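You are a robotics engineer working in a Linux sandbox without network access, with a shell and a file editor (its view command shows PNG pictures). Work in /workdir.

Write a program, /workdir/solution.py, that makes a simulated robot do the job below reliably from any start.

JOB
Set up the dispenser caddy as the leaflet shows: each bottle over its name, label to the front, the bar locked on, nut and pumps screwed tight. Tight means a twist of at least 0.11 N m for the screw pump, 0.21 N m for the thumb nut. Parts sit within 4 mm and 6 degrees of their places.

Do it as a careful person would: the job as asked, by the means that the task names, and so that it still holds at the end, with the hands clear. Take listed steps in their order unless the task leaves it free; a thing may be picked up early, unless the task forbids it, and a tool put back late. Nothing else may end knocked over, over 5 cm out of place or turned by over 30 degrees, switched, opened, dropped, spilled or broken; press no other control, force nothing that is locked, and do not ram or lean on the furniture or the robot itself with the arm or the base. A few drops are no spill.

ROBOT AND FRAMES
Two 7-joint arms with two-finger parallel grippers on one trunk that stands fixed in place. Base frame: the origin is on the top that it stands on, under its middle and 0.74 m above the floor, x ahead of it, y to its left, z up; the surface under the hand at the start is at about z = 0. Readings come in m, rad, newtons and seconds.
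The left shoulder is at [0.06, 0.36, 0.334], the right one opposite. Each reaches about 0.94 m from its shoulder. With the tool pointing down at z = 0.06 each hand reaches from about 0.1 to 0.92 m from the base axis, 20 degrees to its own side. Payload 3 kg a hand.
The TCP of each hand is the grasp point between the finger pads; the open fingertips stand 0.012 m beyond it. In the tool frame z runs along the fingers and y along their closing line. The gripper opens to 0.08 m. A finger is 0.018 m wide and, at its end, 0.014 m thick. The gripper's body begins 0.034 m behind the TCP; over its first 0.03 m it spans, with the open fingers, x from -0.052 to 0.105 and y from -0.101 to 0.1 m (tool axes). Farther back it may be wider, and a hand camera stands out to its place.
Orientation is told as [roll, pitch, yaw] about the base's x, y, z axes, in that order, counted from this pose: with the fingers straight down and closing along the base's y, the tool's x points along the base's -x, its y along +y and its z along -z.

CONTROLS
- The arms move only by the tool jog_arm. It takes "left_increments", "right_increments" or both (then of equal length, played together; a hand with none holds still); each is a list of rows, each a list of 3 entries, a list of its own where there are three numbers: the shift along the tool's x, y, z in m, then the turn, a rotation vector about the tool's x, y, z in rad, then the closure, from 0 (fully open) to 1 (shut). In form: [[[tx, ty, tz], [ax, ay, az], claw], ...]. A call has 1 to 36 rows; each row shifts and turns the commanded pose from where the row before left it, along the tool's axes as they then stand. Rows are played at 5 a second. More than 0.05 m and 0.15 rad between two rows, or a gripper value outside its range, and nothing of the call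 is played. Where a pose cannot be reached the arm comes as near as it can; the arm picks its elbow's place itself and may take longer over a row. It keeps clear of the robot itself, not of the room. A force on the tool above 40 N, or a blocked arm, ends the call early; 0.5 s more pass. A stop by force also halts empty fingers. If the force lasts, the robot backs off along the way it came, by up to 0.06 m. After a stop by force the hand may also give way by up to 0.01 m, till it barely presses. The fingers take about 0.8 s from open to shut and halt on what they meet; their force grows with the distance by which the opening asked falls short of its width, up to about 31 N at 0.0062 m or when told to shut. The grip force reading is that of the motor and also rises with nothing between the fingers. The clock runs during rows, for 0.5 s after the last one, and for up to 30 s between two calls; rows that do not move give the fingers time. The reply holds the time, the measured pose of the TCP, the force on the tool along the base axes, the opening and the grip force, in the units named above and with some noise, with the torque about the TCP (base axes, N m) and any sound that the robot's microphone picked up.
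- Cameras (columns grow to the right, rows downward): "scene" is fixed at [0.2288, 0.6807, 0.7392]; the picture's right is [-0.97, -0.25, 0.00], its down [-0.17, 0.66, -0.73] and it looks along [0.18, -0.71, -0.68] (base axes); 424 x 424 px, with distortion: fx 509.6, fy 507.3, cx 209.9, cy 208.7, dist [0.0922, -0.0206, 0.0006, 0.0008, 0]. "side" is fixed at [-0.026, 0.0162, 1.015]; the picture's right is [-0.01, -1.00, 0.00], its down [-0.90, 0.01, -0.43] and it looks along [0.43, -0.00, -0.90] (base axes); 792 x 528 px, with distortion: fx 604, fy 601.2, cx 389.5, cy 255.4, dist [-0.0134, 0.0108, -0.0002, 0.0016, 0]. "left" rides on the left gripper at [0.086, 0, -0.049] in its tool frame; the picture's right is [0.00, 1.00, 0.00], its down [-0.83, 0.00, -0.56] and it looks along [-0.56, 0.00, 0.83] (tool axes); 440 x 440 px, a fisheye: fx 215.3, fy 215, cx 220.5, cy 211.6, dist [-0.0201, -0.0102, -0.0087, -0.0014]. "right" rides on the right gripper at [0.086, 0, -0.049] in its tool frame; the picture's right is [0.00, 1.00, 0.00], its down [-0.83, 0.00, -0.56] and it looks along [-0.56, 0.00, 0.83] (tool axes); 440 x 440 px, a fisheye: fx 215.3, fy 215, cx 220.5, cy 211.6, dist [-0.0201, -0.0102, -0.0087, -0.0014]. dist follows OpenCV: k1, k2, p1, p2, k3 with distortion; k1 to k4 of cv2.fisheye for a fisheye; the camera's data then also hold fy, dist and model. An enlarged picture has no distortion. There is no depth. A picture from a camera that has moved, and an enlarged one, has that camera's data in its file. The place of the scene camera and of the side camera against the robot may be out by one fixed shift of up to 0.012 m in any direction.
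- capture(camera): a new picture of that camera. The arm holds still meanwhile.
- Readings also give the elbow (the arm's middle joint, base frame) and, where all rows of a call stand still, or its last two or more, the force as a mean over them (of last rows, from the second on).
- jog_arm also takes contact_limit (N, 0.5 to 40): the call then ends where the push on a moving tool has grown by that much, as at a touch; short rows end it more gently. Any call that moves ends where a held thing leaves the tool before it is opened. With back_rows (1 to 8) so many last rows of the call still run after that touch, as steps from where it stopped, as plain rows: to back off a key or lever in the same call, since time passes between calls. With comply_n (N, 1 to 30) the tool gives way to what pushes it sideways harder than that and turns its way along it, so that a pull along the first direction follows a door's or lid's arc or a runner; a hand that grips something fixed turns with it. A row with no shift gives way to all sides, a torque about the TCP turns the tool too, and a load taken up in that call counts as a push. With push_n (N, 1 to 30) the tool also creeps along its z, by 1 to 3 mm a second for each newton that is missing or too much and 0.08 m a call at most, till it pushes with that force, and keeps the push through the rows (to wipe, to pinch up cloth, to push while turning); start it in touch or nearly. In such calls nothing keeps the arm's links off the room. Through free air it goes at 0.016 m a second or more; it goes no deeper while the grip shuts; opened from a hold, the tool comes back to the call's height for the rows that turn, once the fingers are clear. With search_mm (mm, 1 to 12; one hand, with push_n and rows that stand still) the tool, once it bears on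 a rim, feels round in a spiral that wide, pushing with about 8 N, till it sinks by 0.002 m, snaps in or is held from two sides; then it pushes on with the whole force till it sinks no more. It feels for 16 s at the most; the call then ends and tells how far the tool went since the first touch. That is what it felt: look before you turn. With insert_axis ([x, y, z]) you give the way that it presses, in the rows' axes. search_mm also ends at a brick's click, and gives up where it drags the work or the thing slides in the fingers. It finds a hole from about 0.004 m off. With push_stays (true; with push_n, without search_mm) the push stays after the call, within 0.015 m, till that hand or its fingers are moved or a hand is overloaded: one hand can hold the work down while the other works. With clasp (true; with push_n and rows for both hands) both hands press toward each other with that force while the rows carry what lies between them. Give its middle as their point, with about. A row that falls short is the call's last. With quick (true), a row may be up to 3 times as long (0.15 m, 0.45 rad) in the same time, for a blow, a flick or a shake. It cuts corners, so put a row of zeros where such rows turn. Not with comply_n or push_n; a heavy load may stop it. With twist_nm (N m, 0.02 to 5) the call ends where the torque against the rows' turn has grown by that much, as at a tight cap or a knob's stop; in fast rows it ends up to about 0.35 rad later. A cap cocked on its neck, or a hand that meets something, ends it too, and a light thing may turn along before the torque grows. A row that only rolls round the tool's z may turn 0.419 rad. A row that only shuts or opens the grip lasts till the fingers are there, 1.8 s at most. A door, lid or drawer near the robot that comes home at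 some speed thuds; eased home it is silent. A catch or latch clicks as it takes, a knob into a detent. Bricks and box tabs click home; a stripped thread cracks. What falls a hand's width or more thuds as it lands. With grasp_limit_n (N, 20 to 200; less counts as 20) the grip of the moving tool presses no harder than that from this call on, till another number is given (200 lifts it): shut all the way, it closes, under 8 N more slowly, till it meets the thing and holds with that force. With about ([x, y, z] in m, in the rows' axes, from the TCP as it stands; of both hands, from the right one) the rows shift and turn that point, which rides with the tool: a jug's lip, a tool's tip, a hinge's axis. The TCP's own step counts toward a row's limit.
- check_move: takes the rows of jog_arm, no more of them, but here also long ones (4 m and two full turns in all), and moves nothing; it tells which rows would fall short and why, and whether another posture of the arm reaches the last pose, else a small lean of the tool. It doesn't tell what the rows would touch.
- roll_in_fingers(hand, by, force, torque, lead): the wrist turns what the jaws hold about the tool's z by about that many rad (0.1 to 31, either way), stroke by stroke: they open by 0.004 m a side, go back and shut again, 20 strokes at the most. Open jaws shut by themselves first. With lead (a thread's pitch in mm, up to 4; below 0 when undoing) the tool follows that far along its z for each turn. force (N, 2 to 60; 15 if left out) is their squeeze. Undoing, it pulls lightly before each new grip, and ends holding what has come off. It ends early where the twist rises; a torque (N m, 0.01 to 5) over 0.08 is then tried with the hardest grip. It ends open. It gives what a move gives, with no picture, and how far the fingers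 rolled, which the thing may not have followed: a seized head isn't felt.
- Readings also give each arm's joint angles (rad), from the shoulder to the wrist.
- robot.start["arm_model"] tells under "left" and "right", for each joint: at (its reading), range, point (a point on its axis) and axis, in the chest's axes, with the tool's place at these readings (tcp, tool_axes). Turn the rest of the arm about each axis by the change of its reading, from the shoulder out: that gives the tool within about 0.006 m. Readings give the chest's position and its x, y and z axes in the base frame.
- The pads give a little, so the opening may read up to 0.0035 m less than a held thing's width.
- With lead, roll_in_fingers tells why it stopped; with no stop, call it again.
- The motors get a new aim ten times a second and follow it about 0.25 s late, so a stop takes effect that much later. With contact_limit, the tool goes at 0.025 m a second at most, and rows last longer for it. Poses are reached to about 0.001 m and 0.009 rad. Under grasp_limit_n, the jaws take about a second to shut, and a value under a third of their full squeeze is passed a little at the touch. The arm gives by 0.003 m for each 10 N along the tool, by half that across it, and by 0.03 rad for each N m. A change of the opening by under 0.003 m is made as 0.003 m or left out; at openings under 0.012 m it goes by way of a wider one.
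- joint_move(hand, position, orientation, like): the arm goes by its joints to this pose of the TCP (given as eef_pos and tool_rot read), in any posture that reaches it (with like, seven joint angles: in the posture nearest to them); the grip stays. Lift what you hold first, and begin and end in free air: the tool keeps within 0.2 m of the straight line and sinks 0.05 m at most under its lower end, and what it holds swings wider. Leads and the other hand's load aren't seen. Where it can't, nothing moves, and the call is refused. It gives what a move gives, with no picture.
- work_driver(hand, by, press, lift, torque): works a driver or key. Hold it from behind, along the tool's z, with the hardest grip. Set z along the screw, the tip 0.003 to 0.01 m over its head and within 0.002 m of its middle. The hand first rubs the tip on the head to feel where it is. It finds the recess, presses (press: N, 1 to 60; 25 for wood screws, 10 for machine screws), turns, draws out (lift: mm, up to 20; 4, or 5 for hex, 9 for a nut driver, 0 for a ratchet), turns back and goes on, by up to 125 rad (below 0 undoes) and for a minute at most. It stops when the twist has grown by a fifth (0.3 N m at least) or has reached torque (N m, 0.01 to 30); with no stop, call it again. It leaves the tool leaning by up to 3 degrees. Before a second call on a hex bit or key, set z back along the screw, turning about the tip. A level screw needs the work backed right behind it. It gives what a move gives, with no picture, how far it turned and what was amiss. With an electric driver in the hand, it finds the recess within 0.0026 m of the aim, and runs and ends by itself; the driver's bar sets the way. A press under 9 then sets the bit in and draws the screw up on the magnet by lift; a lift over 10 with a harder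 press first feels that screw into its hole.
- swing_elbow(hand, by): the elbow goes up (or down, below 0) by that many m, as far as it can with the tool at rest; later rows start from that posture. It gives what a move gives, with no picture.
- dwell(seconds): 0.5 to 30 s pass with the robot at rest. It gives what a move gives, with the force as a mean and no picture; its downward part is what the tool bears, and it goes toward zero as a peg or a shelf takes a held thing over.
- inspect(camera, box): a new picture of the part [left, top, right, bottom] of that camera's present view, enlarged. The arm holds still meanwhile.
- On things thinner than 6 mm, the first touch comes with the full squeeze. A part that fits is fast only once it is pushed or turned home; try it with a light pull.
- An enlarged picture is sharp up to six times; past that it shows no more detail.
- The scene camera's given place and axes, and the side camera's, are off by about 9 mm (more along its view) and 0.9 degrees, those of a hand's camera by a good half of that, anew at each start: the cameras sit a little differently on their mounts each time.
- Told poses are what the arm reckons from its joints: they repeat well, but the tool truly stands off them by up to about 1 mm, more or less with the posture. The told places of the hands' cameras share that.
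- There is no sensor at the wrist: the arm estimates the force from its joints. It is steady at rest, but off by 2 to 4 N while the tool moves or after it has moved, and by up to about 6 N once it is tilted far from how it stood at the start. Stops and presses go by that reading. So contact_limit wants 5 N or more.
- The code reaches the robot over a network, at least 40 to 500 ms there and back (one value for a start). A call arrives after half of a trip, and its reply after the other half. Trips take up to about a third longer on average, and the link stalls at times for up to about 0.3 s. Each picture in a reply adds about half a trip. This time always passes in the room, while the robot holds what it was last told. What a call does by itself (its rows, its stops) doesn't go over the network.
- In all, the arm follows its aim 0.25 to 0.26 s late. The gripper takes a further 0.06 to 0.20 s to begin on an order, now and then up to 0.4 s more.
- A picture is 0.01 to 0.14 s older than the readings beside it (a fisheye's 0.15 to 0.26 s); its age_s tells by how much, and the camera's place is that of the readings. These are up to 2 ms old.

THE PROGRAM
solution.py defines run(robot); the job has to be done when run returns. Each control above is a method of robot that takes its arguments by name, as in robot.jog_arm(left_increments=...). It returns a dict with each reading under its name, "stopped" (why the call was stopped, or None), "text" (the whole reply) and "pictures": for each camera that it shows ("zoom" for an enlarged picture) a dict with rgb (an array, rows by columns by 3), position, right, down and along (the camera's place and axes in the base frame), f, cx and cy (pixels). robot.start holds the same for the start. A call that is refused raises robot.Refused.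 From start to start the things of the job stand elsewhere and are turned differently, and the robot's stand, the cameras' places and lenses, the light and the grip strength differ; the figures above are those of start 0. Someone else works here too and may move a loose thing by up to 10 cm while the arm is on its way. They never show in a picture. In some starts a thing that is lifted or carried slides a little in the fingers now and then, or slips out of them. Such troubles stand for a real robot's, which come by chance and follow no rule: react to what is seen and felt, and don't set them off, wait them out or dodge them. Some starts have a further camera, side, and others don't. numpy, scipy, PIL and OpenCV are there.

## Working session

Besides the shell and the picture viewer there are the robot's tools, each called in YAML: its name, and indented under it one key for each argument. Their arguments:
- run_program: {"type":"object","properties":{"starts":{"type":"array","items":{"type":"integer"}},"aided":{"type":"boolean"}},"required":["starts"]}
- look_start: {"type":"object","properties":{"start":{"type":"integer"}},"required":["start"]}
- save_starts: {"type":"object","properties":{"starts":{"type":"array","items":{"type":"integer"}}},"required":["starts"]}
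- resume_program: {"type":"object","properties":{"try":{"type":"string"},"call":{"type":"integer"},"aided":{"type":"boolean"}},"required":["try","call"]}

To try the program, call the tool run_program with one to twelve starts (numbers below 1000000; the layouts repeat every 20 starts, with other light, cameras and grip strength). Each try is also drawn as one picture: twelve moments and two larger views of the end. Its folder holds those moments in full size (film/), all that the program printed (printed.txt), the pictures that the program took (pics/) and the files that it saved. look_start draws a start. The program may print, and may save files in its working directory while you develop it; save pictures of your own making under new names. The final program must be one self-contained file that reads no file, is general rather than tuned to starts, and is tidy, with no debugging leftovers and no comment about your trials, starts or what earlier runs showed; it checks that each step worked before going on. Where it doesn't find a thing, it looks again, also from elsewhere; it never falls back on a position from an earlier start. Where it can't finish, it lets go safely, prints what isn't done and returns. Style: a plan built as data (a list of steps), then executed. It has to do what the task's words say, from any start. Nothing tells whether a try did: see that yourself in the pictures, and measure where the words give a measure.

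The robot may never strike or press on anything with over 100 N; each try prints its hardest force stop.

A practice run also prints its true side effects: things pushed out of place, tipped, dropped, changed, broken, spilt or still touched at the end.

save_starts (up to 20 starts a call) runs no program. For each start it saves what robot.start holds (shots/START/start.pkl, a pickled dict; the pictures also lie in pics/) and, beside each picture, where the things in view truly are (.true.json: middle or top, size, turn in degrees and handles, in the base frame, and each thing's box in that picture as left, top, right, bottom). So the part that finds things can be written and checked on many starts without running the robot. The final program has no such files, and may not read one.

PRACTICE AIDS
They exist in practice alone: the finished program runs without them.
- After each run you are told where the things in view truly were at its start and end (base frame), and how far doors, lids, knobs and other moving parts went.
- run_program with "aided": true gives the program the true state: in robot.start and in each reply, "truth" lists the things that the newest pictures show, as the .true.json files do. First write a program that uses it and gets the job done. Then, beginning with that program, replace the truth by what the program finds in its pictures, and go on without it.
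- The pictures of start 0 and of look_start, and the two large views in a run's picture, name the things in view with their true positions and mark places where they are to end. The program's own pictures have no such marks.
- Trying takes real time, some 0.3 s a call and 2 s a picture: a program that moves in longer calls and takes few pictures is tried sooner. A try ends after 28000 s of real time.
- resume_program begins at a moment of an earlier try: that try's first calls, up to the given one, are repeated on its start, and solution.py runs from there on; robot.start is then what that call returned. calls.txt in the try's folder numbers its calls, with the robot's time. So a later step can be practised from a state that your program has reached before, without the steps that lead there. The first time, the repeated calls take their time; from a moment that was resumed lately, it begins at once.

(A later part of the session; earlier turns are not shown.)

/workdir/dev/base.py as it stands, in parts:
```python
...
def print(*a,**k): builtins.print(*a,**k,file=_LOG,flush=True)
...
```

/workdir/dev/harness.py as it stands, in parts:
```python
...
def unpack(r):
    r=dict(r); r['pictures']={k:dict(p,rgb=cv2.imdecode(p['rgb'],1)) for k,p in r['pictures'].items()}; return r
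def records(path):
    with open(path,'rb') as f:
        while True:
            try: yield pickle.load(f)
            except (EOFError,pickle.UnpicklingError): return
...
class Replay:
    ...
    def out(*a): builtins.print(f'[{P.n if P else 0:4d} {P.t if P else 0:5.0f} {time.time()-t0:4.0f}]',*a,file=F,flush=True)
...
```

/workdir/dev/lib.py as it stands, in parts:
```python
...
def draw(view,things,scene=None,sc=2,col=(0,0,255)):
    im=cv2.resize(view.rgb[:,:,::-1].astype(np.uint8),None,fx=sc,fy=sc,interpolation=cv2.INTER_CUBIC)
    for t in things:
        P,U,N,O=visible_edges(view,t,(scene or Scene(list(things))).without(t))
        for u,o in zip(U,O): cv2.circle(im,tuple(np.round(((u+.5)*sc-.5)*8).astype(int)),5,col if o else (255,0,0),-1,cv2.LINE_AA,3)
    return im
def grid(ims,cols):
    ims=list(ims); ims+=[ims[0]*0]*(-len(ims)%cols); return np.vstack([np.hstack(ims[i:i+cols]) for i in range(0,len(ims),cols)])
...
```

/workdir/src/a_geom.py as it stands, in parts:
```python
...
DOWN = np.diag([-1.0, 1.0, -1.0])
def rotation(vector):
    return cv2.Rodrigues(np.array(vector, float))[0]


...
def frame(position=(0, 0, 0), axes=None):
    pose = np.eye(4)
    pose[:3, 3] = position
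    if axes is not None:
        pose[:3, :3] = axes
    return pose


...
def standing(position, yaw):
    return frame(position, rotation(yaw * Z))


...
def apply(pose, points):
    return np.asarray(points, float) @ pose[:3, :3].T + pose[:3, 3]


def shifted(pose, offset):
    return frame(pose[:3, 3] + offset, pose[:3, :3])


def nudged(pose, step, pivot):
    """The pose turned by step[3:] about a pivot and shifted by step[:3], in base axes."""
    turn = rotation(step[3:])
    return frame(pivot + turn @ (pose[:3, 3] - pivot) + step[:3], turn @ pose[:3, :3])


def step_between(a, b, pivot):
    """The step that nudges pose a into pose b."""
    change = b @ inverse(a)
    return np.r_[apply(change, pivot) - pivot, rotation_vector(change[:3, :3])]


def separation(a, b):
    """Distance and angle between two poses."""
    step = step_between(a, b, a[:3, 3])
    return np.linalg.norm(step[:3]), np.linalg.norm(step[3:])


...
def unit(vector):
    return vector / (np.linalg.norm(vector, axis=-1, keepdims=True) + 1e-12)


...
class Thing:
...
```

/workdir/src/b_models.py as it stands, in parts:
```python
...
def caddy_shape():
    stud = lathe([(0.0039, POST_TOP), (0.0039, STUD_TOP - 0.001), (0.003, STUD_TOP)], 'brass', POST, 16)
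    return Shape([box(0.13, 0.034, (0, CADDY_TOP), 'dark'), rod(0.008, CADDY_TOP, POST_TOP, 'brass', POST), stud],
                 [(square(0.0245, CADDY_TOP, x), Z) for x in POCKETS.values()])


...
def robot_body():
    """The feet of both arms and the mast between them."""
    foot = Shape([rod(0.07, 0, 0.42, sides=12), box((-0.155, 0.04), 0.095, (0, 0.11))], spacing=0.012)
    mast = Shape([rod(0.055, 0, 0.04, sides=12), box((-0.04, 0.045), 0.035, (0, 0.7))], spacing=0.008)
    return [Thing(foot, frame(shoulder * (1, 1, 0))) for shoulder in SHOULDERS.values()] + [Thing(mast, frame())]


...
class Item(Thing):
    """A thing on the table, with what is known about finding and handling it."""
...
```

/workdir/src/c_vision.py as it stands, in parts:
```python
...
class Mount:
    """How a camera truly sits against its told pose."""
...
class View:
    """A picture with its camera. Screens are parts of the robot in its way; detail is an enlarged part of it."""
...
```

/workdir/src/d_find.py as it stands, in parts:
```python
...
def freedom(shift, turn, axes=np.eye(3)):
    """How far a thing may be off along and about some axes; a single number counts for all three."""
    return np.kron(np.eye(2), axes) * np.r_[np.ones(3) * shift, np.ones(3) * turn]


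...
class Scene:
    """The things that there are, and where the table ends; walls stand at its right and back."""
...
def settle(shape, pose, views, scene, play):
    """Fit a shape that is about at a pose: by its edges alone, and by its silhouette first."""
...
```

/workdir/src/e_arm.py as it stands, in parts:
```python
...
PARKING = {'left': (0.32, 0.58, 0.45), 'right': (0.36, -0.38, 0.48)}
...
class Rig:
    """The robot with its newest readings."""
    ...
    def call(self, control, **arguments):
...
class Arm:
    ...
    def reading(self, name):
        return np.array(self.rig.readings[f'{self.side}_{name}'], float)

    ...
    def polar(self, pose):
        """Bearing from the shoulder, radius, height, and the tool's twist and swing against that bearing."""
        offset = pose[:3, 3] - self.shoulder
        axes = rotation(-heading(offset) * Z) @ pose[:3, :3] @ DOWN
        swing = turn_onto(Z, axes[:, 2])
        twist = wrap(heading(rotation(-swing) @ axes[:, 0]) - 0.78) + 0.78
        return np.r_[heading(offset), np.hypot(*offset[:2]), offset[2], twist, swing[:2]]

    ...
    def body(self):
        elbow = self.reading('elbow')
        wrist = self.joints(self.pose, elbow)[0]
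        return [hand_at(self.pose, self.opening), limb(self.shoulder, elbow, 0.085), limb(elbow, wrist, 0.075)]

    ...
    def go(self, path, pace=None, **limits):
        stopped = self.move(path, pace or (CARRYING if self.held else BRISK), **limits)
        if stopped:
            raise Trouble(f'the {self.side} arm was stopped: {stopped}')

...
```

View /workdir/runs/024_start13/film.png

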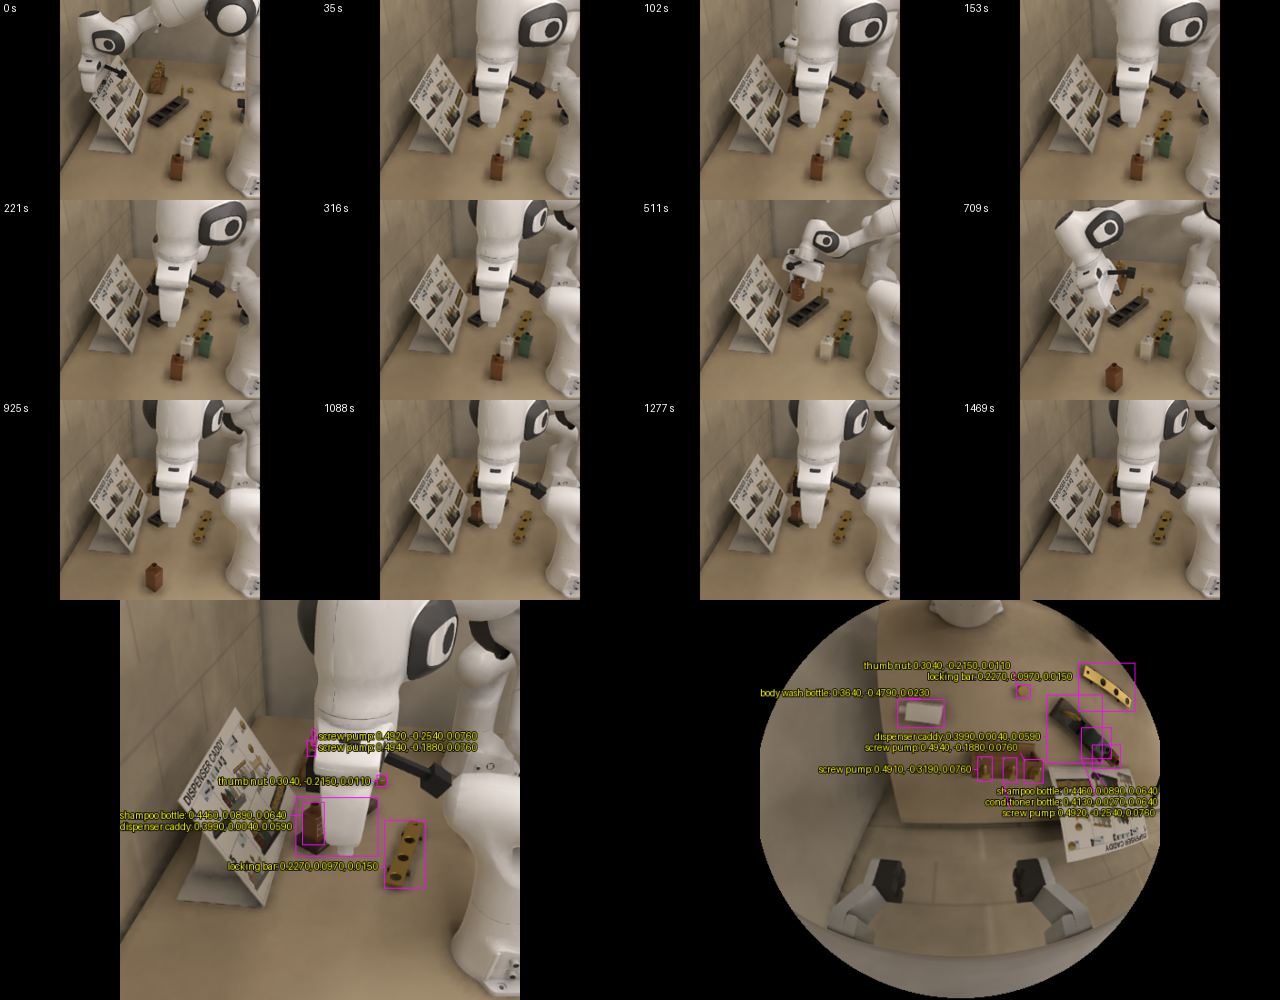

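```bash
cd /workdir && cat dev/lib.py && cat > dev/t5.py <<'E'
import sys; sys.path.insert(0,'/workdir/dev')
from harness import *
R=list(records(sys.argv[1]+'/calls.pkl'))
print(R[0][2]['arm_model']['right'])
for i,(n,k,r) in enumerate(R):
    if n=='jog_arm' and 'right_increments' in k and int(sys.argv[2])<=i<=int(sys.argv[3]):
        print(i,len(k['right_increments']),np.array(r['right_eef_pos']),np.array(r['right_tool_rot']),np.array(r['right_joint angles']),np.array(r['right_elbow']))
E
python3 dev/t5.py runs/024_start13 380 490
```

```text
import sys,glob,pickle,time,os
for _f in sorted(glob.glob('/workdir/src/[a-z]_*.py')): exec(compile(open(_f).read(),_f,'exec'))
np.set_printoptions(precision=2,suppress=True,linewidth=200)
def draw(view,things,scene=None,sc=2,col=(0,0,255)):
    im=cv2.resize(view.rgb[:,:,::-1].astype(np.uint8),None,fx=sc,fy=sc,interpolation=cv2.INTER_CUBIC)
    for t in things:
        P,U,N,O=visible_edges(view,t,(scene or Scene(list(things))).without(t))
        for u,o in zip(U,O): cv2.circle(im,tuple(np.round(((u+.5)*sc-.5)*8).astype(int)),5,col if o else (255,0,0),-1,cv2.LINE_AA,3)
    return im
def grid(ims,cols):
    ims=list(ims); ims+=[ims[0]*0]*(-len(ims)%cols); return np.vstack([np.hstack(ims[i:i+cols]) for i in range(0,len(ims),cols)])
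lg=lambda T:np.r_[T[:3,3]*1e3,rotation_vector(T[:3,:3])*1e3]
{'at': [0.07086, -0.29147, 0.07837, 2.3548, 0.02443, 1.07879, 0.13334], 'range': [[-2.86234, 2.86234], [-1.72788, 1.72788], [-2.86234, 2.86234], [0.10472, 3.03687], [-2.86234, 2.86234], [-0.57596, 3.12414], [-3.64774, 2.07694]], 'point': [[0.06, -0.36, 0.0], [0.06, -0.36, 0.0], [-0.0306, -0.3664, 0.3027], [0.0475, -0.3544, 0.3263], [0.4212, -0.3019, 0.2172], [0.4212, -0.3019, 0.2172], [0.5083, -0.2903, 0.1101]], 'axis': [[0.0, 0.0, 1.0], [-0.0708, 0.9975, 0.0], [-0.2867, -0.0204, 0.9578], [-0.1455, 0.9891, -0.0225], [0.873, 0.1176, -0.4734], [-0.1341, 0.991, -0.001], [-0.0009, -0.0012, -1.0]], 'slides': [False, False, False, False, False, False, False], 'tcp': [0.5082, -0.2904, 0.0101], 'tool_axes': [[-1.0, -0.0011, 0.0009], [-0.0011, 1.0, -0.0012], [-0.0009, -0.0012, -1.0]]}
381 11 [ 0.4  -0.12  0.36] [-0.01  0.5   0.  ] [-1.35  0.42  1.98  2.13 -0.05  1.57  0.75] [ 0.16 -0.44  0.64]
385 20 [0.29 0.09 0.31] [ 0.   -0.21  1.96] [-0.73  0.59  1.87  2.34 -0.53  0.91 -0.49] [ 0.23 -0.41  0.61]
389 20 [ 0.36 -0.38  0.48] [ 0. -0. -0.] [-2.17  1.09  2.56  2.36 -0.52  1.76  0.58] [-0.04 -0.59  0.54]
397 1 [ 0.36 -0.38  0.48] [ 0. -0. -0.] [-2.17  1.09  2.56  2.36 -0.52  1.76  0.57] [-0.04 -0.59  0.54]
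399 28 [0.23 0.26 0.15] [ 0.   -0.26  2.84] [ 0.23  1.1   1.23  1.8  -0.89  1.04 -1.1 ] [ 0.33 -0.22  0.45]
403 16 [0.21 0.26 0.08] [-0.01 -0.27  2.9 ] [ 0.31  1.19  1.14  1.78 -0.98  0.95 -1.11] [ 0.33 -0.19  0.42]
404 2 [0.21 0.26 0.08] [-0.   -0.26  2.89] [ 0.32  1.18  1.14  1.77 -0.98  0.96 -1.1 ] [ 0.33 -0.19  0.42]
405 2 [0.21 0.26 0.08] [ 0.   -0.26  2.9 ] [ 0.32  1.19  1.14  1.77 -0.97  0.97 -1.12] [ 0.33 -0.19  0.42]
406 1 [0.21 0.26 0.08] [ 0.   -0.26  2.9 ] [ 0.32  1.19  1.14  1.77 -0.97  0.97 -1.12] [ 0.33 -0.19  0.42]
408 6 [0.21 0.26 0.11] [ 0.   -0.26  2.9 ] [ 0.29  1.14  1.18  1.78 -0.93  1.   -1.12] [ 0.32 -0.2   0.44]
410 21 [0.41 0.03 0.22] [ 0.   -0.26  2.63] [-0.63  0.98  1.54  2.18 -0.81  1.14 -1.28] [ 0.32 -0.45  0.51]
414 23 [0.41 0.03 0.12] [ 0.01 -0.24  2.64] [-0.5   1.03  1.29  2.19 -0.98  0.97 -1.24] [ 0.35 -0.43  0.48]
418 3 [0.41 0.03 0.12] [ 0.01 -0.25  2.64] [-0.5   1.04  1.3   2.19 -0.98  0.97 -1.25] [ 0.35 -0.43  0.47]
419 1 [0.41 0.03 0.12] [ 0.01 -0.25  2.63] [-0.49  1.04  1.29  2.19 -0.97  0.98 -1.25] [ 0.35 -0.42  0.48]
420 2 [0.41 0.03 0.12] [ 0.   -0.25  2.64] [-0.5   1.04  1.3   2.2  -0.97  0.97 -1.25] [ 0.35 -0.43  0.48]
421 2 [0.41 0.03 0.12] [ 0.01 -0.25  2.63] [-0.49  1.03  1.29  2.19 -0.97  0.98 -1.25] [ 0.35 -0.43  0.48]
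422 29 [0.41 0.03 0.09] [ 0.01 -0.24  2.64] [-0.46  1.06  1.23  2.18 -1.02  0.93 -1.24] [ 0.35 -0.42  0.47]
423 1 [0.41 0.03 0.09] [ 0.01 -0.24  2.64] [-0.45  1.06  1.23  2.18 -1.02  0.93 -1.24] [ 0.35 -0.42  0.46]
425 15 [0.42 0.02 0.16] [ 0.01 -0.24  2.64] [-0.56  1.    1.38  2.17 -0.91  1.05 -1.3 ] [ 0.34 -0.44  0.49]
427 22 [ 0.3  -0.02  0.24] [ 0.   -0.21  0.4 ] [-1.28  0.5   2.22  2.69 -0.79  0.75  1.16] [ 0.15 -0.44  0.64]
428 1 [ 0.3  -0.02  0.24] [ 0.   -0.21  0.4 ] [-1.28  0.5   2.22  2.69 -0.79  0.75  1.16] [ 0.15 -0.44  0.64]
434 29 [0.52 0.07 0.24] [-0.   -0.2  -2.75] [-0.22  1.05  1.38  1.58 -0.89  1.53 -2.28] [ 0.35 -0.34  0.48]
439 14 [0.33 0.25 0.18] [ 0.   -0.2   2.35] [ 0.16  0.99  1.19  1.74 -0.86  1.02 -0.77] [ 0.33 -0.24  0.48]
444 10 [0.29 0.23 0.18] [-0.   -0.21  1.57] [ 0.17  0.74  1.1   1.99 -0.88  0.75  0.16] [ 0.29 -0.25  0.54]
449 1 [0.29 0.23 0.18] [-0.   -0.21  1.57] [ 0.17  0.74  1.1   1.98 -0.88  0.75  0.16] [ 0.29 -0.25  0.54]
451 14 [0.3  0.29 0.15] [ 0.01 -0.26  2.94] [ 0.32  1.19  1.22  1.5  -0.88  1.22 -1.35] [ 0.32 -0.19  0.43]
455 15 [0.29 0.29 0.09] [ 0.01 -0.26  2.93] [ 0.37  1.25  1.13  1.51 -0.93  1.1  -1.32] [ 0.32 -0.18  0.4 ]
456 2 [0.29 0.29 0.09] [ 0.01 -0.26  2.93] [ 0.36  1.25  1.13  1.51 -0.93  1.1  -1.32] [ 0.32 -0.18  0.4 ]
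457 2 [0.29 0.29 0.09] [ 0.01 -0.26  2.93] [ 0.37  1.25  1.13  1.51 -0.93  1.1  -1.32] [ 0.32 -0.18  0.4 ]
458 1 [0.29 0.29 0.09] [ 0.01 -0.26  2.93] [ 0.37  1.25  1.13  1.51 -0.93  1.11 -1.32] [ 0.32 -0.18  0.4 ]
460 7 [0.29 0.29 0.12] [ 0.01 -0.26  2.93] [ 0.35  1.22  1.18  1.52 -0.91  1.15 -1.31] [ 0.32 -0.18  0.41]
462 28 [ 0.38 -0.04  0.22] [ 0.   -0.27  1.06] [-1.17  0.53  1.85  2.64 -0.85  0.55  0.31] [ 0.19 -0.46  0.62]
466 5 [ 0.38 -0.04  0.24] [ 0.   -0.27  1.06] [-1.22  0.58  1.92  2.62 -0.83  0.62  0.3 ] [ 0.19 -0.47  0.61]
468 28 [ 0.4  -0.35  0.23] [ 0.03 -0.18  2.29] [-1.89  1.24  1.89  2.66 -0.95  1.44 -1.53] [ 0.04 -0.66  0.46]
469 36 [ 0.4  -0.36  0.21] [ 0.04 -0.17  2.29] [-1.89  1.22  1.83  2.68 -1.    1.4  -1.52] [ 0.05 -0.66  0.46]
470 1 [ 0.4  -0.36  0.21] [ 0.04 -0.18  2.29] [-1.89  1.22  1.83  2.68 -1.    1.4  -1.52] [ 0.05 -0.66  0.46]
472 15 [ 0.4  -0.35  0.21] [ 0.03 -0.18  2.29] [-1.89  1.22  1.83  2.68 -0.99  1.39 -1.53] [ 0.05 -0.66  0.46]
473 24 [ 0.4  -0.35  0.21] [ 0.03 -0.19  2.29] [-1.89  1.22  1.84  2.68 -0.98  1.39 -1.53] [ 0.05 -0.66  0.46]
474 24 [ 0.4  -0.35  0.22] [ 0.03 -0.19  2.3 ] [-1.89  1.23  1.85  2.69 -0.97  1.4  -1.53] [ 0.04 -0.66  0.46]
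475 24 [ 0.36 -0.38  0.48] [ 0.01 -0.   -0.  ] [-2.32  1.01  2.62  2.38 -0.43  1.7   0.47] [-0.07 -0.56  0.56]
487 1 [ 0.36 -0.38  0.48] [ 0.01 -0.   -0.  ] [-2.32  1.01  2.62  2.38 -0.43  1.7   0.47] [-0.07 -0.56  0.56]
489 8 [ 0.4  -0.38  0.36] [-0.01  0.5  -0.  ] [-2.13  0.56  2.24  2.29 -0.3   1.74  0.33] [ 0.05 -0.5   0.63]
```

```bash
cd /workdir
cat > dev/t6.py <<'E'
import sys; sys.path.insert(0,'/workdir/dev')
exec(open('/workdir/dev/lib.py').read())
import harness
def views_of(run,lo=0,hi=10**9):
    """(index, side, View with detail, truth) for every capture in a run"""
    R=list(harness.records(run+'/calls.pkl')); M={'left':Mount(),'right':Mount()}
    class Rb: start=R[0][2]
    rig=Rig(Rb); out=[]
    for i,(n,k,r) in enumerate(R):
        if 'refused' in r: continue
        rig.readings.update(r)
        if not lo<=i<=hi: continue
        if n=='capture':
            v=View(harness.unpack(r)['pictures'][k['camera']],M[k['camera']],[t for a in rig.arms.values() for t in a.body()])
            v.i,v.side,v.truth,v.hand,v.opening=i,k['camera'],r.get('truth'),rig.arms[k['camera']].pose,rig.arms[k['camera']].opening; out.append(v)
        if n=='inspect' and out: out[-1].detail=View(harness.unpack(r)['pictures']['zoom'],out[-1].mount,out[-1].screens)
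    return out,M
if __name__=='__main__':
    V,M=views_of('runs/024_start13',26,218)
    V=[v for v in V if v.detail]
    print([(v.i,v.side[0]) for v in V])
    M['right'].error=frame(np.array([.3,-.5,6.6])*1e-3,rotation(np.array([3.3,5.3,4.7])*1e-3))
    M['left'].error=frame(np.array([3.7,-.2,-4])*1e-3,rotation(np.array([11.3,9.5,.3])*1e-3))
    c=Item(caddy_shape(),standing((.3997,.004,0),np.radians(-119.7))); ims=[]
    for v in V[:4]+V[8:12]:
        f=settle(c.shape,c.pose,[v],Scene(robot_body()),freedom(.003,.02))
        print(v.i,v.side,v.detail.size,f.support,f.outline,step_between(c.pose,f.pose,c.middle)*1e3)
        ims.append(cv2.resize(draw(v.detail,[Thing(c.shape,f.pose)],sc=1),(480,480),interpolation=cv2.INTER_AREA))
    cv2.imwrite('v/a.png',grid(ims,4))
E
OMP_NUM_THREADS=1 python3 dev/t6.py
```

```text
[(29, 'r'), (34, 'r'), (39, 'r'), (44, 'r'), (95, 'r'), (100, 'r'), (105, 'r'), (110, 'r'), (116, 'l'), (121, 'l'), (126, 'l'), (131, 'l'), (181, 'r'), (186, 'r'), (191, 'r'), (196, 'r'), (202, 'l'), (207, 'l'), (212, 'l'), (217, 'l')]
29 right [440 440] 0.5292193520382825 0.9219048812485146 [-0.82 -0.44 -0.09 -4.65  0.71  3.76]
34 right [440 440] 0.40283614492320174 0.9523612093019073 [-0.65 -0.64  0.6   1.47  0.48  7.43]
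39 right [440 440] 0.7948940851241647 0.9225015586872121 [ -0.16   0.09  -0.62 -11.97  -4.57   7.34]
44 right [440 440] 0.4017192118830673 0.9031222869388408 [ 0.52 -0.59  0.43 -0.58  9.06  6.92]
116 left [440 440] 0.4720717784927299 0.9671770940407403 [ 1.02  1.   -0.68 -5.61 -7.73 -8.09]
121 left [440 440] 0.3817635014327228 0.8662285243871415 [ 1.29  0.45 -0.97 -3.25 -0.21 -2.54]
126 left [440 440] 0.5408732534463548 0.9056240505150006 [ 1.56  1.47 -0.06 -3.79 -0.48 -4.26]
131 left [440 440] 0.5672957539954713 0.9639588440870714 [ 1.64  1.36 -1.51 -6.23 -6.01 -5.21]
```

View /workdir/v/a.png

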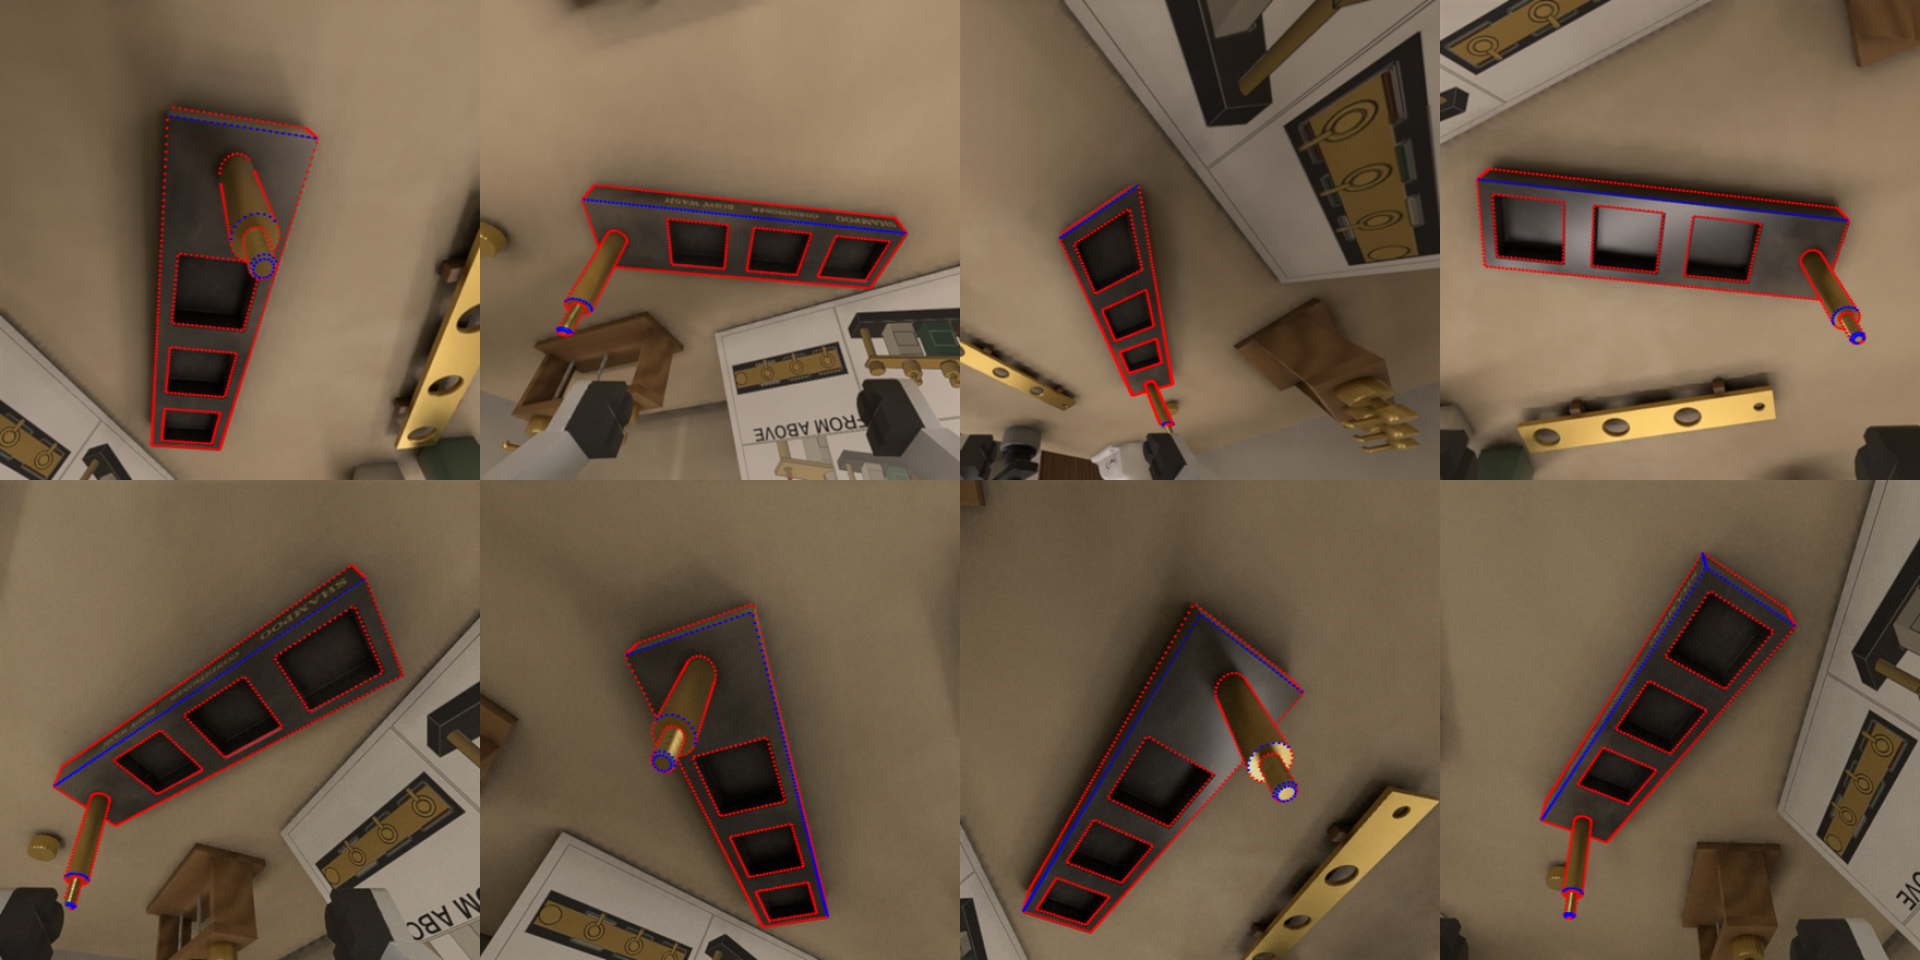

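```bash
cd /workdir && cat > dev/t7.py <<'E'
import sys; sys.path.insert(0,'/workdir/dev')
from t6 import *
V,M=views_of('runs/024_start13',245,470)
M['right'].error=frame(np.array([1.3,-.2,6.7])*1e-3,rotation(np.array([4.6,1.6,6.8])*1e-3))
M['left'].error=frame(np.array([3.7,-.2,-4])*1e-3,rotation(np.array([11.3,9.5,.3])*1e-3))
c=Item(caddy_shape(),standing((.4007,.0055,0),np.radians(-119.7))); ims=[]
for v in V:
    if v.i+1 in (249,253,262,347,417,465):
        ims+=[cv2.resize(draw(w,[c],Scene([c]),sc=1),(480,480)) for w in (v,v.detail)]
cv2.imwrite('v/a.png',grid(ims,4))
E
OMP_NUM_THREADS=1 python3 dev/t7.py
```

```text
(no output)
```

View /workdir/v/a.png

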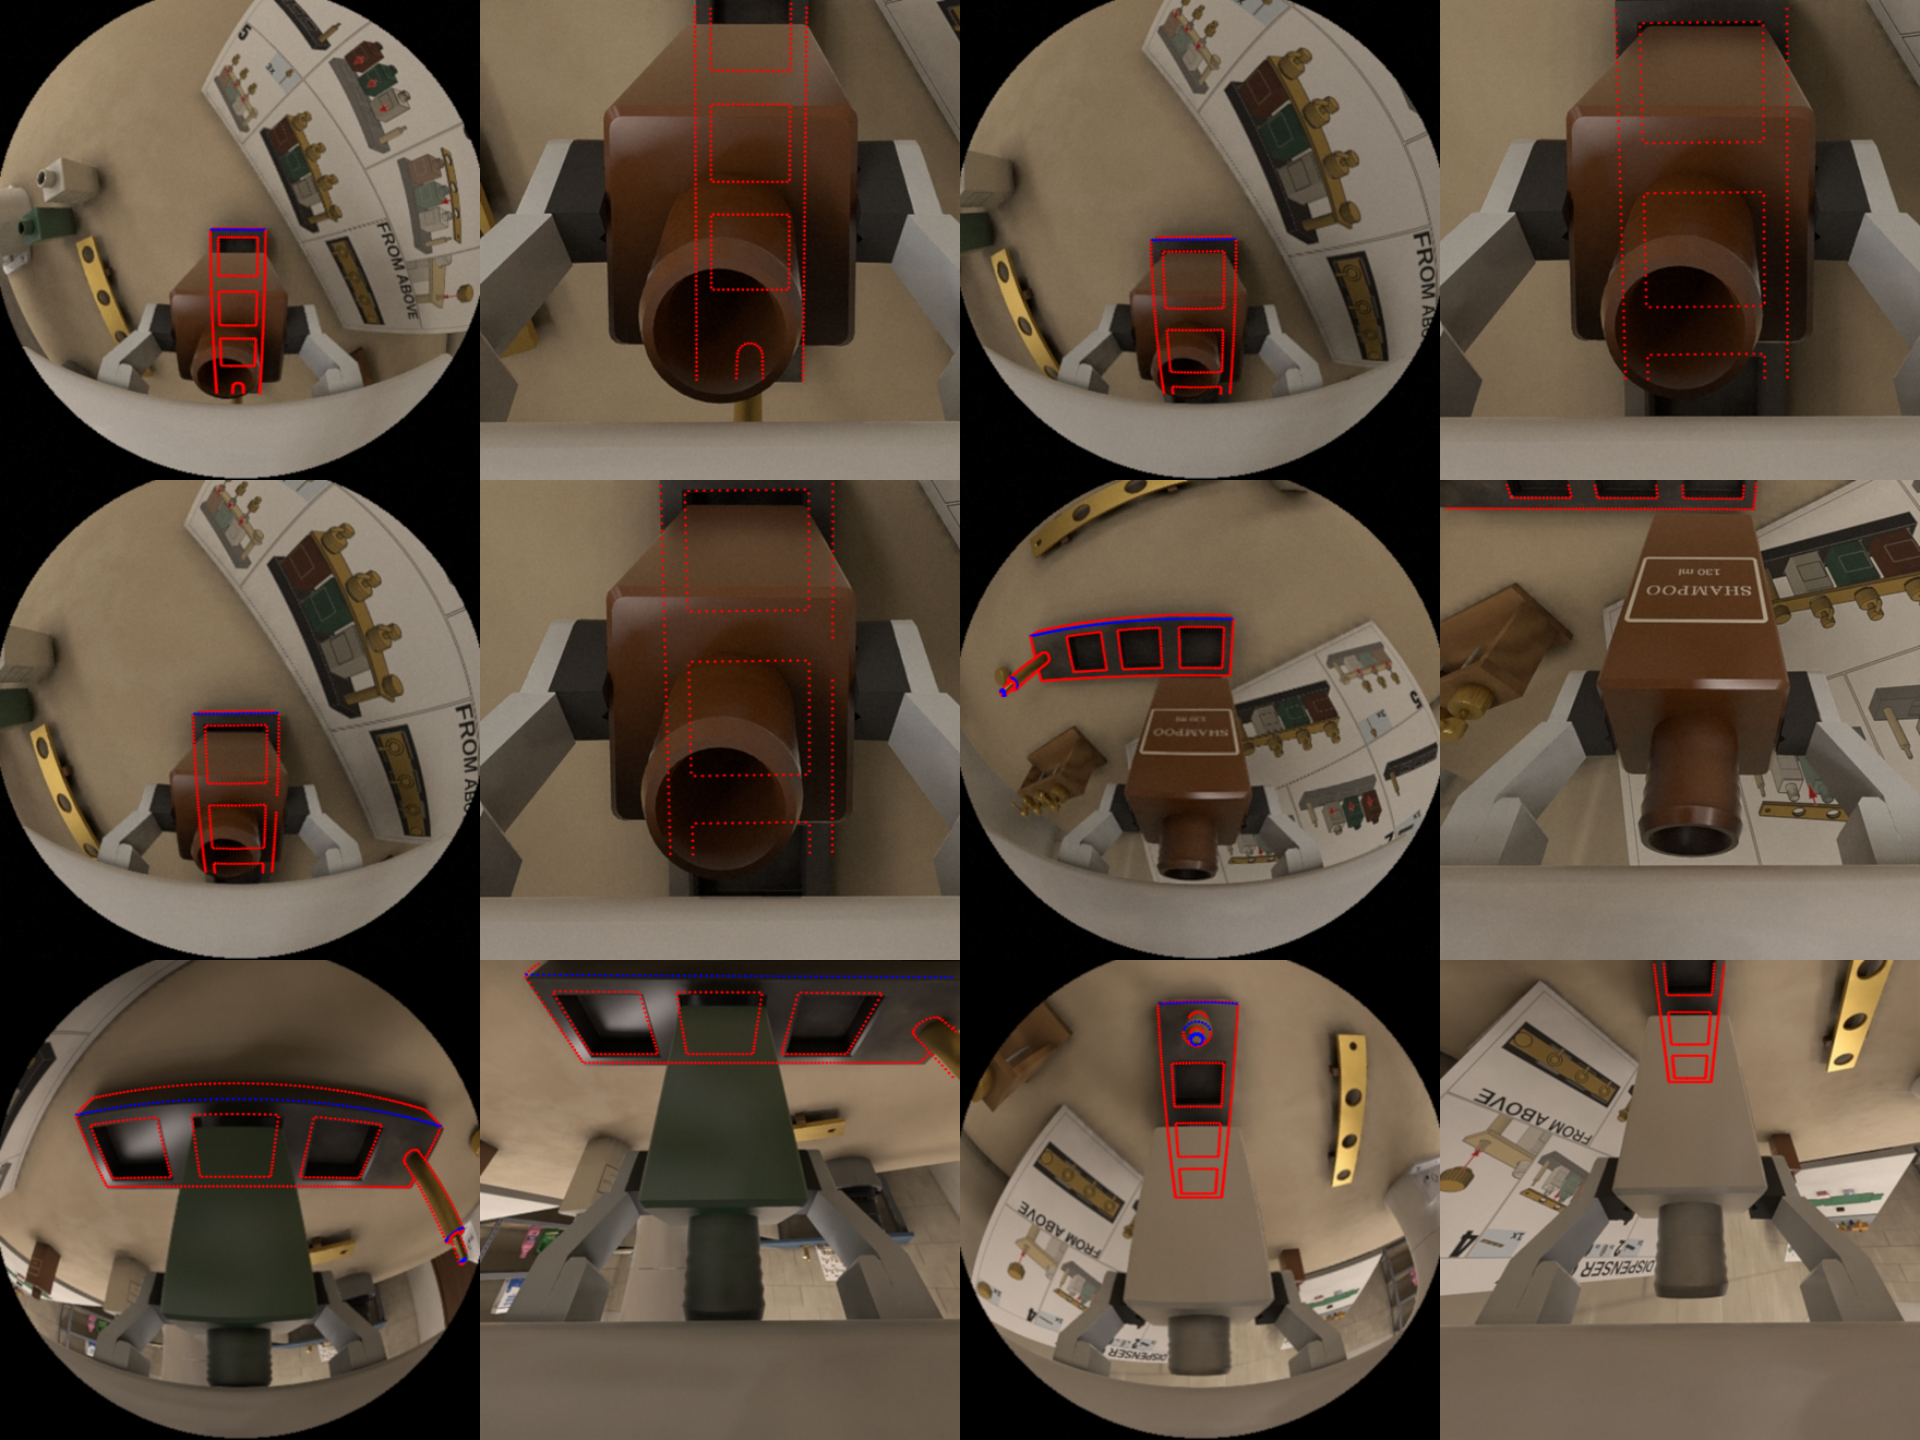

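```bash
cd /workdir && cat > dev/kin.py <<'E'
class Linkage:
    """The joints of an arm, from the shoulder to the wrist."""

    def __init__(self, model, chest):
        self.points, self.axes = np.array(model['point']) + chest, unit(np.array(model['axis']))
        self.zero, (self.low, self.high) = np.array(model['at']), np.array(model['range']).T
        self.tool = frame(np.array(model['tcp']) + chest, Rotation.from_matrix(np.transpose(model['tool_axes'])).as_matrix())

    def forward(self, posture):
        """A point and the axis of each joint, and the tool's pose."""
        pose, points, axes = frame(), [], []
        for point, axis, turn in zip(self.points, self.axes, posture - self.zero):
            points.append(apply(pose, point))
            axes.append(pose[:3, :3] @ axis)
            pose = nudged(pose, np.r_[0, 0, 0, turn * axes[-1]], points[-1])
        return np.array(points), np.array(axes), pose @ self.tool

    def solve(self, pose, posture):
        weights = np.array([0, 0, 1, 0, 0.4, 0, 0])
        for i in range(30):
            points, axes, tool = self.forward(posture)
            miss = step_between(tool, pose, tool[:3, 3]) * np.repeat((300, 60), 3)
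            jacobian = np.c_[300 * np.cross(axes, tool[:3, 3] - points), 60 * axes].T
            step = np.linalg.solve(jacobian.T @ jacobian + np.diag(weights ** 2 + 0.05), jacobian.T @ miss - weights ** 2 * posture)
            posture = np.clip(posture + step / max(1, np.abs(step).max() / 0.5), self.low + 0.04, self.high - 0.04)
            if np.abs(step).max() < 0.01:
                break
        return posture, np.linalg.norm(miss), i
E
cat > solution.py <<'E'
import sys,time; sys.path.insert(0,'/workdir/dev')
exec(open('/workdir/dev/lib.py').read()); exec(open('/workdir/dev/kin.py').read())
def run(robot):
    F=open('log.txt','w')
    rig=Rig(robot); a=rig.arms['right']; L=Linkage(robot.start['arm_model']['right'],np.array(robot.start['chest position']))
    def jm(pose):
        pol=a.polar(pose); seed=np.array([pol[0],0,0,2.2,0,1,-pol[3]])
        q,m,i=L.solve(pose,seed); t=rig.readings['t']; t0=time.time(); q0=a.reading('joint angles')
        try: r=rig.call('joint_move',hand='right',position=pose[:3,3].tolist(),orientation=Rotation.from_matrix(pose[:3,:3]@DOWN).as_euler('xyz').tolist(),like=q.tolist())
        except Trouble as e: print(pose[:3,3],q,m,e,file=F); return
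        ex=[x for x in r['text'].split('\n') if x.strip() and not x.startswith(('left_','right_','chest','t:','head pan','truth'))]
        print(pose[:3,3],'like',q,round(m,2),i,'got',a.reading('joint angles'),'dq',round(np.abs(q0-q).max(),2),'dt',round(r['t']-t,1),round(time.time()-t0,1),'sep',np.array(separation(a.pose,pose))*1e3,'fk',np.array(separation(a.pose,L.forward(a.reading('joint angles'))[2]))*1e3,ex,file=F,flush=True)
    l=rig.arms['left']; l.go([shifted(l.pose,(0.45-l.pose[2,3])*Z),frame(PARKING['left'],DOWN)])
    P=lambda p,yaw=0,pitch=0,roll=0: frame(p,rotation(yaw*Z)@rotation(pitch*Y)@rotation(roll*X)@DOWN)
    for pose in [P((.45,-.3,.4)),P((.45,-.28,.4)),P((.45,-.28,.4)),P((.4,0,.35)),P((.35,.1,.3),2.5),P((.35,.1,.3),-0.5),P((.4,-.4,.3),0,.4),P((.3,-.36,.25),1.57,.5),P((.3,-.36,.25),-1.5,.5),P((.25,-.36,.25),0,.4),P((.2,-.36,.25)),P((.2,-.1,.25)),P((.36,-.38,.48))]:
        jm(pose)
    a.go([shifted(a.pose,-.05*Z)]); print(a.pose[:3,3],file=F)
E
```

```text
(no output)
```

run_program:
  starts: [13]
  aided: true

```text
start 13: the program ran to its end; ended at 39 s after 15 calls; force stops 0; side effects: none; picture: runs/025_start13/film.png
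truly, at the start (base frame, m): dispenser caddy middle [0.4, 0.004, 0.059], turned -120.0 degrees; shampoo bottle middle [0.317, 0.402, 0.056], turned -1.0 degrees; conditioner bottle middle [0.214, 0.265, 0.056], turned -105.0 degrees; body wash bottle middle [0.288, 0.292, 0.056], turned -12.0 degrees; locking bar middle [0.227, 0.097, 0.015], turned -101.0 degrees; screw pump middle [0.494, -0.188, 0.076], turned -99.0 degrees; screw pump middle [0.492, -0.254, 0.076], turned -91.0 degrees; screw pump middle [0.491, -0.319, 0.076], turned -83.0 degrees; thumb nut middle [0.304, -0.215, 0.011], turned -64.0 degrees; leaflet middle [0.619, 0.115, 0.133], turned -88.0 degrees; pump stand middle [0.501, -0.254, 0.047], turned -91.0 degrees
truly, at the end (base frame, m): dispenser caddy middle [0.4, 0.004, 0.059], turned -120.0 degrees; shampoo bottle middle [0.317, 0.402, 0.056], turned -1.0 degrees; conditioner bottle middle [0.214, 0.265, 0.056], turned -105.0 degrees; body wash bottle middle [0.288, 0.292, 0.056], turned -12.0 degrees; locking bar middle [0.227, 0.097, 0.015], turned -101.0 degrees; screw pump middle [0.494, -0.188, 0.076], turned -99.0 degrees; screw pump middle [0.492, -0.254, 0.076], turned -91.0 degrees; screw pump middle [0.491, -0.319, 0.076], turned -83.0 degrees; thumb nut middle [0.304, -0.215, 0.011], turned -64.0 degrees; pump stand middle [0.501, -0.254, 0.047], turned -91.0 degrees
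```

```bash
cd /workdir && cat runs/025_start13/log.txt
```

```text
[ 0.45 -0.3   0.4 ] like [ 0.15 -0.51 -0.    2.41  0.    1.25  0.15] 0.83 2 got [ 0.14 -0.52  0.01  2.41  0.    1.25  0.15] dq 0.22 dt 1.4 0.7 sep [0.41 2.24] fk [0.49 2.26] []
[ 0.45 -0.28  0.4 ] like [ 0.2  -0.5  -0.    2.4   0.    1.25  0.2 ] 0.72 2 got [ 0.19 -0.5   0.01  2.4   0.    1.25  0.2 ] dq 0.06 dt 1.1 0.7 sep [0.41 3.  ] fk [0.52 0.92] []
[ 0.45 -0.28  0.4 ] like [ 0.2  -0.5  -0.    2.4   0.    1.25  0.2 ] 0.72 2 got [ 0.19 -0.5   0.01  2.4   0.    1.25  0.2 ] dq 0.01 dt 1.1 0.5 sep [0.24 2.  ] fk [0.55 1.23] []
[0.4  0.   0.35] like [ 0.81 -0.17 -0.    2.22  0.    1.1   0.81] 0.01 2 got [ 0.78 -0.17  0.03  2.21  0.01  1.1   0.81] dq 0.62 dt 2.8 1.2 sep [0.86 2.83] fk [1.16 3.87] []
[0.35 0.1  0.3 ] like [ 1.01  0.02 -0.    2.13  0.    0.99 -1.49] 0.24 1 got [ 0.91  0.02  0.1   2.13 -0.01  1.   -1.49] dq 2.3 dt 4.9 2.2 sep [0.24 4.47] fk [0.22 1.26] []
[0.35 0.1  0.3 ] like [ 1.01  0.02 -0.    2.13  0.    0.99  1.51] 0.23 1 got [ 0.89  0.02  0.13  2.13 -0.01  0.99  1.51] dq 2.99 dt 5.2 2.3 sep [0.55 5.38] fk [0.83 1.15] []
[ 0.4 -0.4  0.3] like [-0.1  -0.34  0.    2.47 -0.04  1.41 -0.08] 0.04 2 got [-0.09 -0.34 -0.01  2.47 -0.04  1.41 -0.08] dq 1.6 dt 3.1 1.5 sep [0.55 4.47] fk [0.43 2.77] []
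[ 0.3  -0.36  0.25] like [ 0.28 -0.88  0.05  3.   -0.47  1.19 -1.03] 7.41 29 got [ 0.37 -0.87 -0.04  3.03 -0.54  1.22 -0.98] dq 0.95 dt 2.3 1.0 sep [0.54 6.87] fk [0.42 2.01] []
[ 0.3  -0.36  0.25] like [-0.28 -0.84 -0.05  3.    0.46  1.2   0.97] 3.66 29 got [-0.28 -0.84 -0.05  3.02  0.46  1.2   0.97] dq 1.95 dt 3.6 2.0 sep [0.46 1.41] fk [0.36 1.61] []
[ 0.25 -0.36  0.25] like [-0.   -0.84 -0.    2.96  0.    1.42 -0.  ] 0.27 3 got [ 0.01 -0.84 -0.01  2.96 -0.    1.42  0.  ] dq 0.97 dt 2.3 1.2 sep [0.14 4.57] fk [0.63 1.32] []
[ 0.2  -0.36  0.25] [ 0.   -1.69 -0.    3.    0.    1.66  0.  ] 37.125183231192445 joint_move was refused: it found no way there; nothing moved
[ 0.2  -0.1   0.25] like [ 1.08 -0.72 -0.    2.95  0.    0.92  1.08] 0.16 3 got [ 1.04 -0.72  0.04  2.95  0.03  0.92  1.06] dq 1.07 dt 3.2 1.3 sep [0.22 8.61] fk [0.35 2.13] []
[ 0.36 -0.38  0.48] like [-0.07 -0.81 -0.    2.4   0.    1.55 -0.07] 0.39 3 got [-0.06 -0.82 -0.01  2.4   0.    1.55 -0.07] dq 1.13 dt 2.8 1.4 sep [0.51 4.24] fk [0.44 2.54] []
[ 0.36 -0.38  0.43]
```

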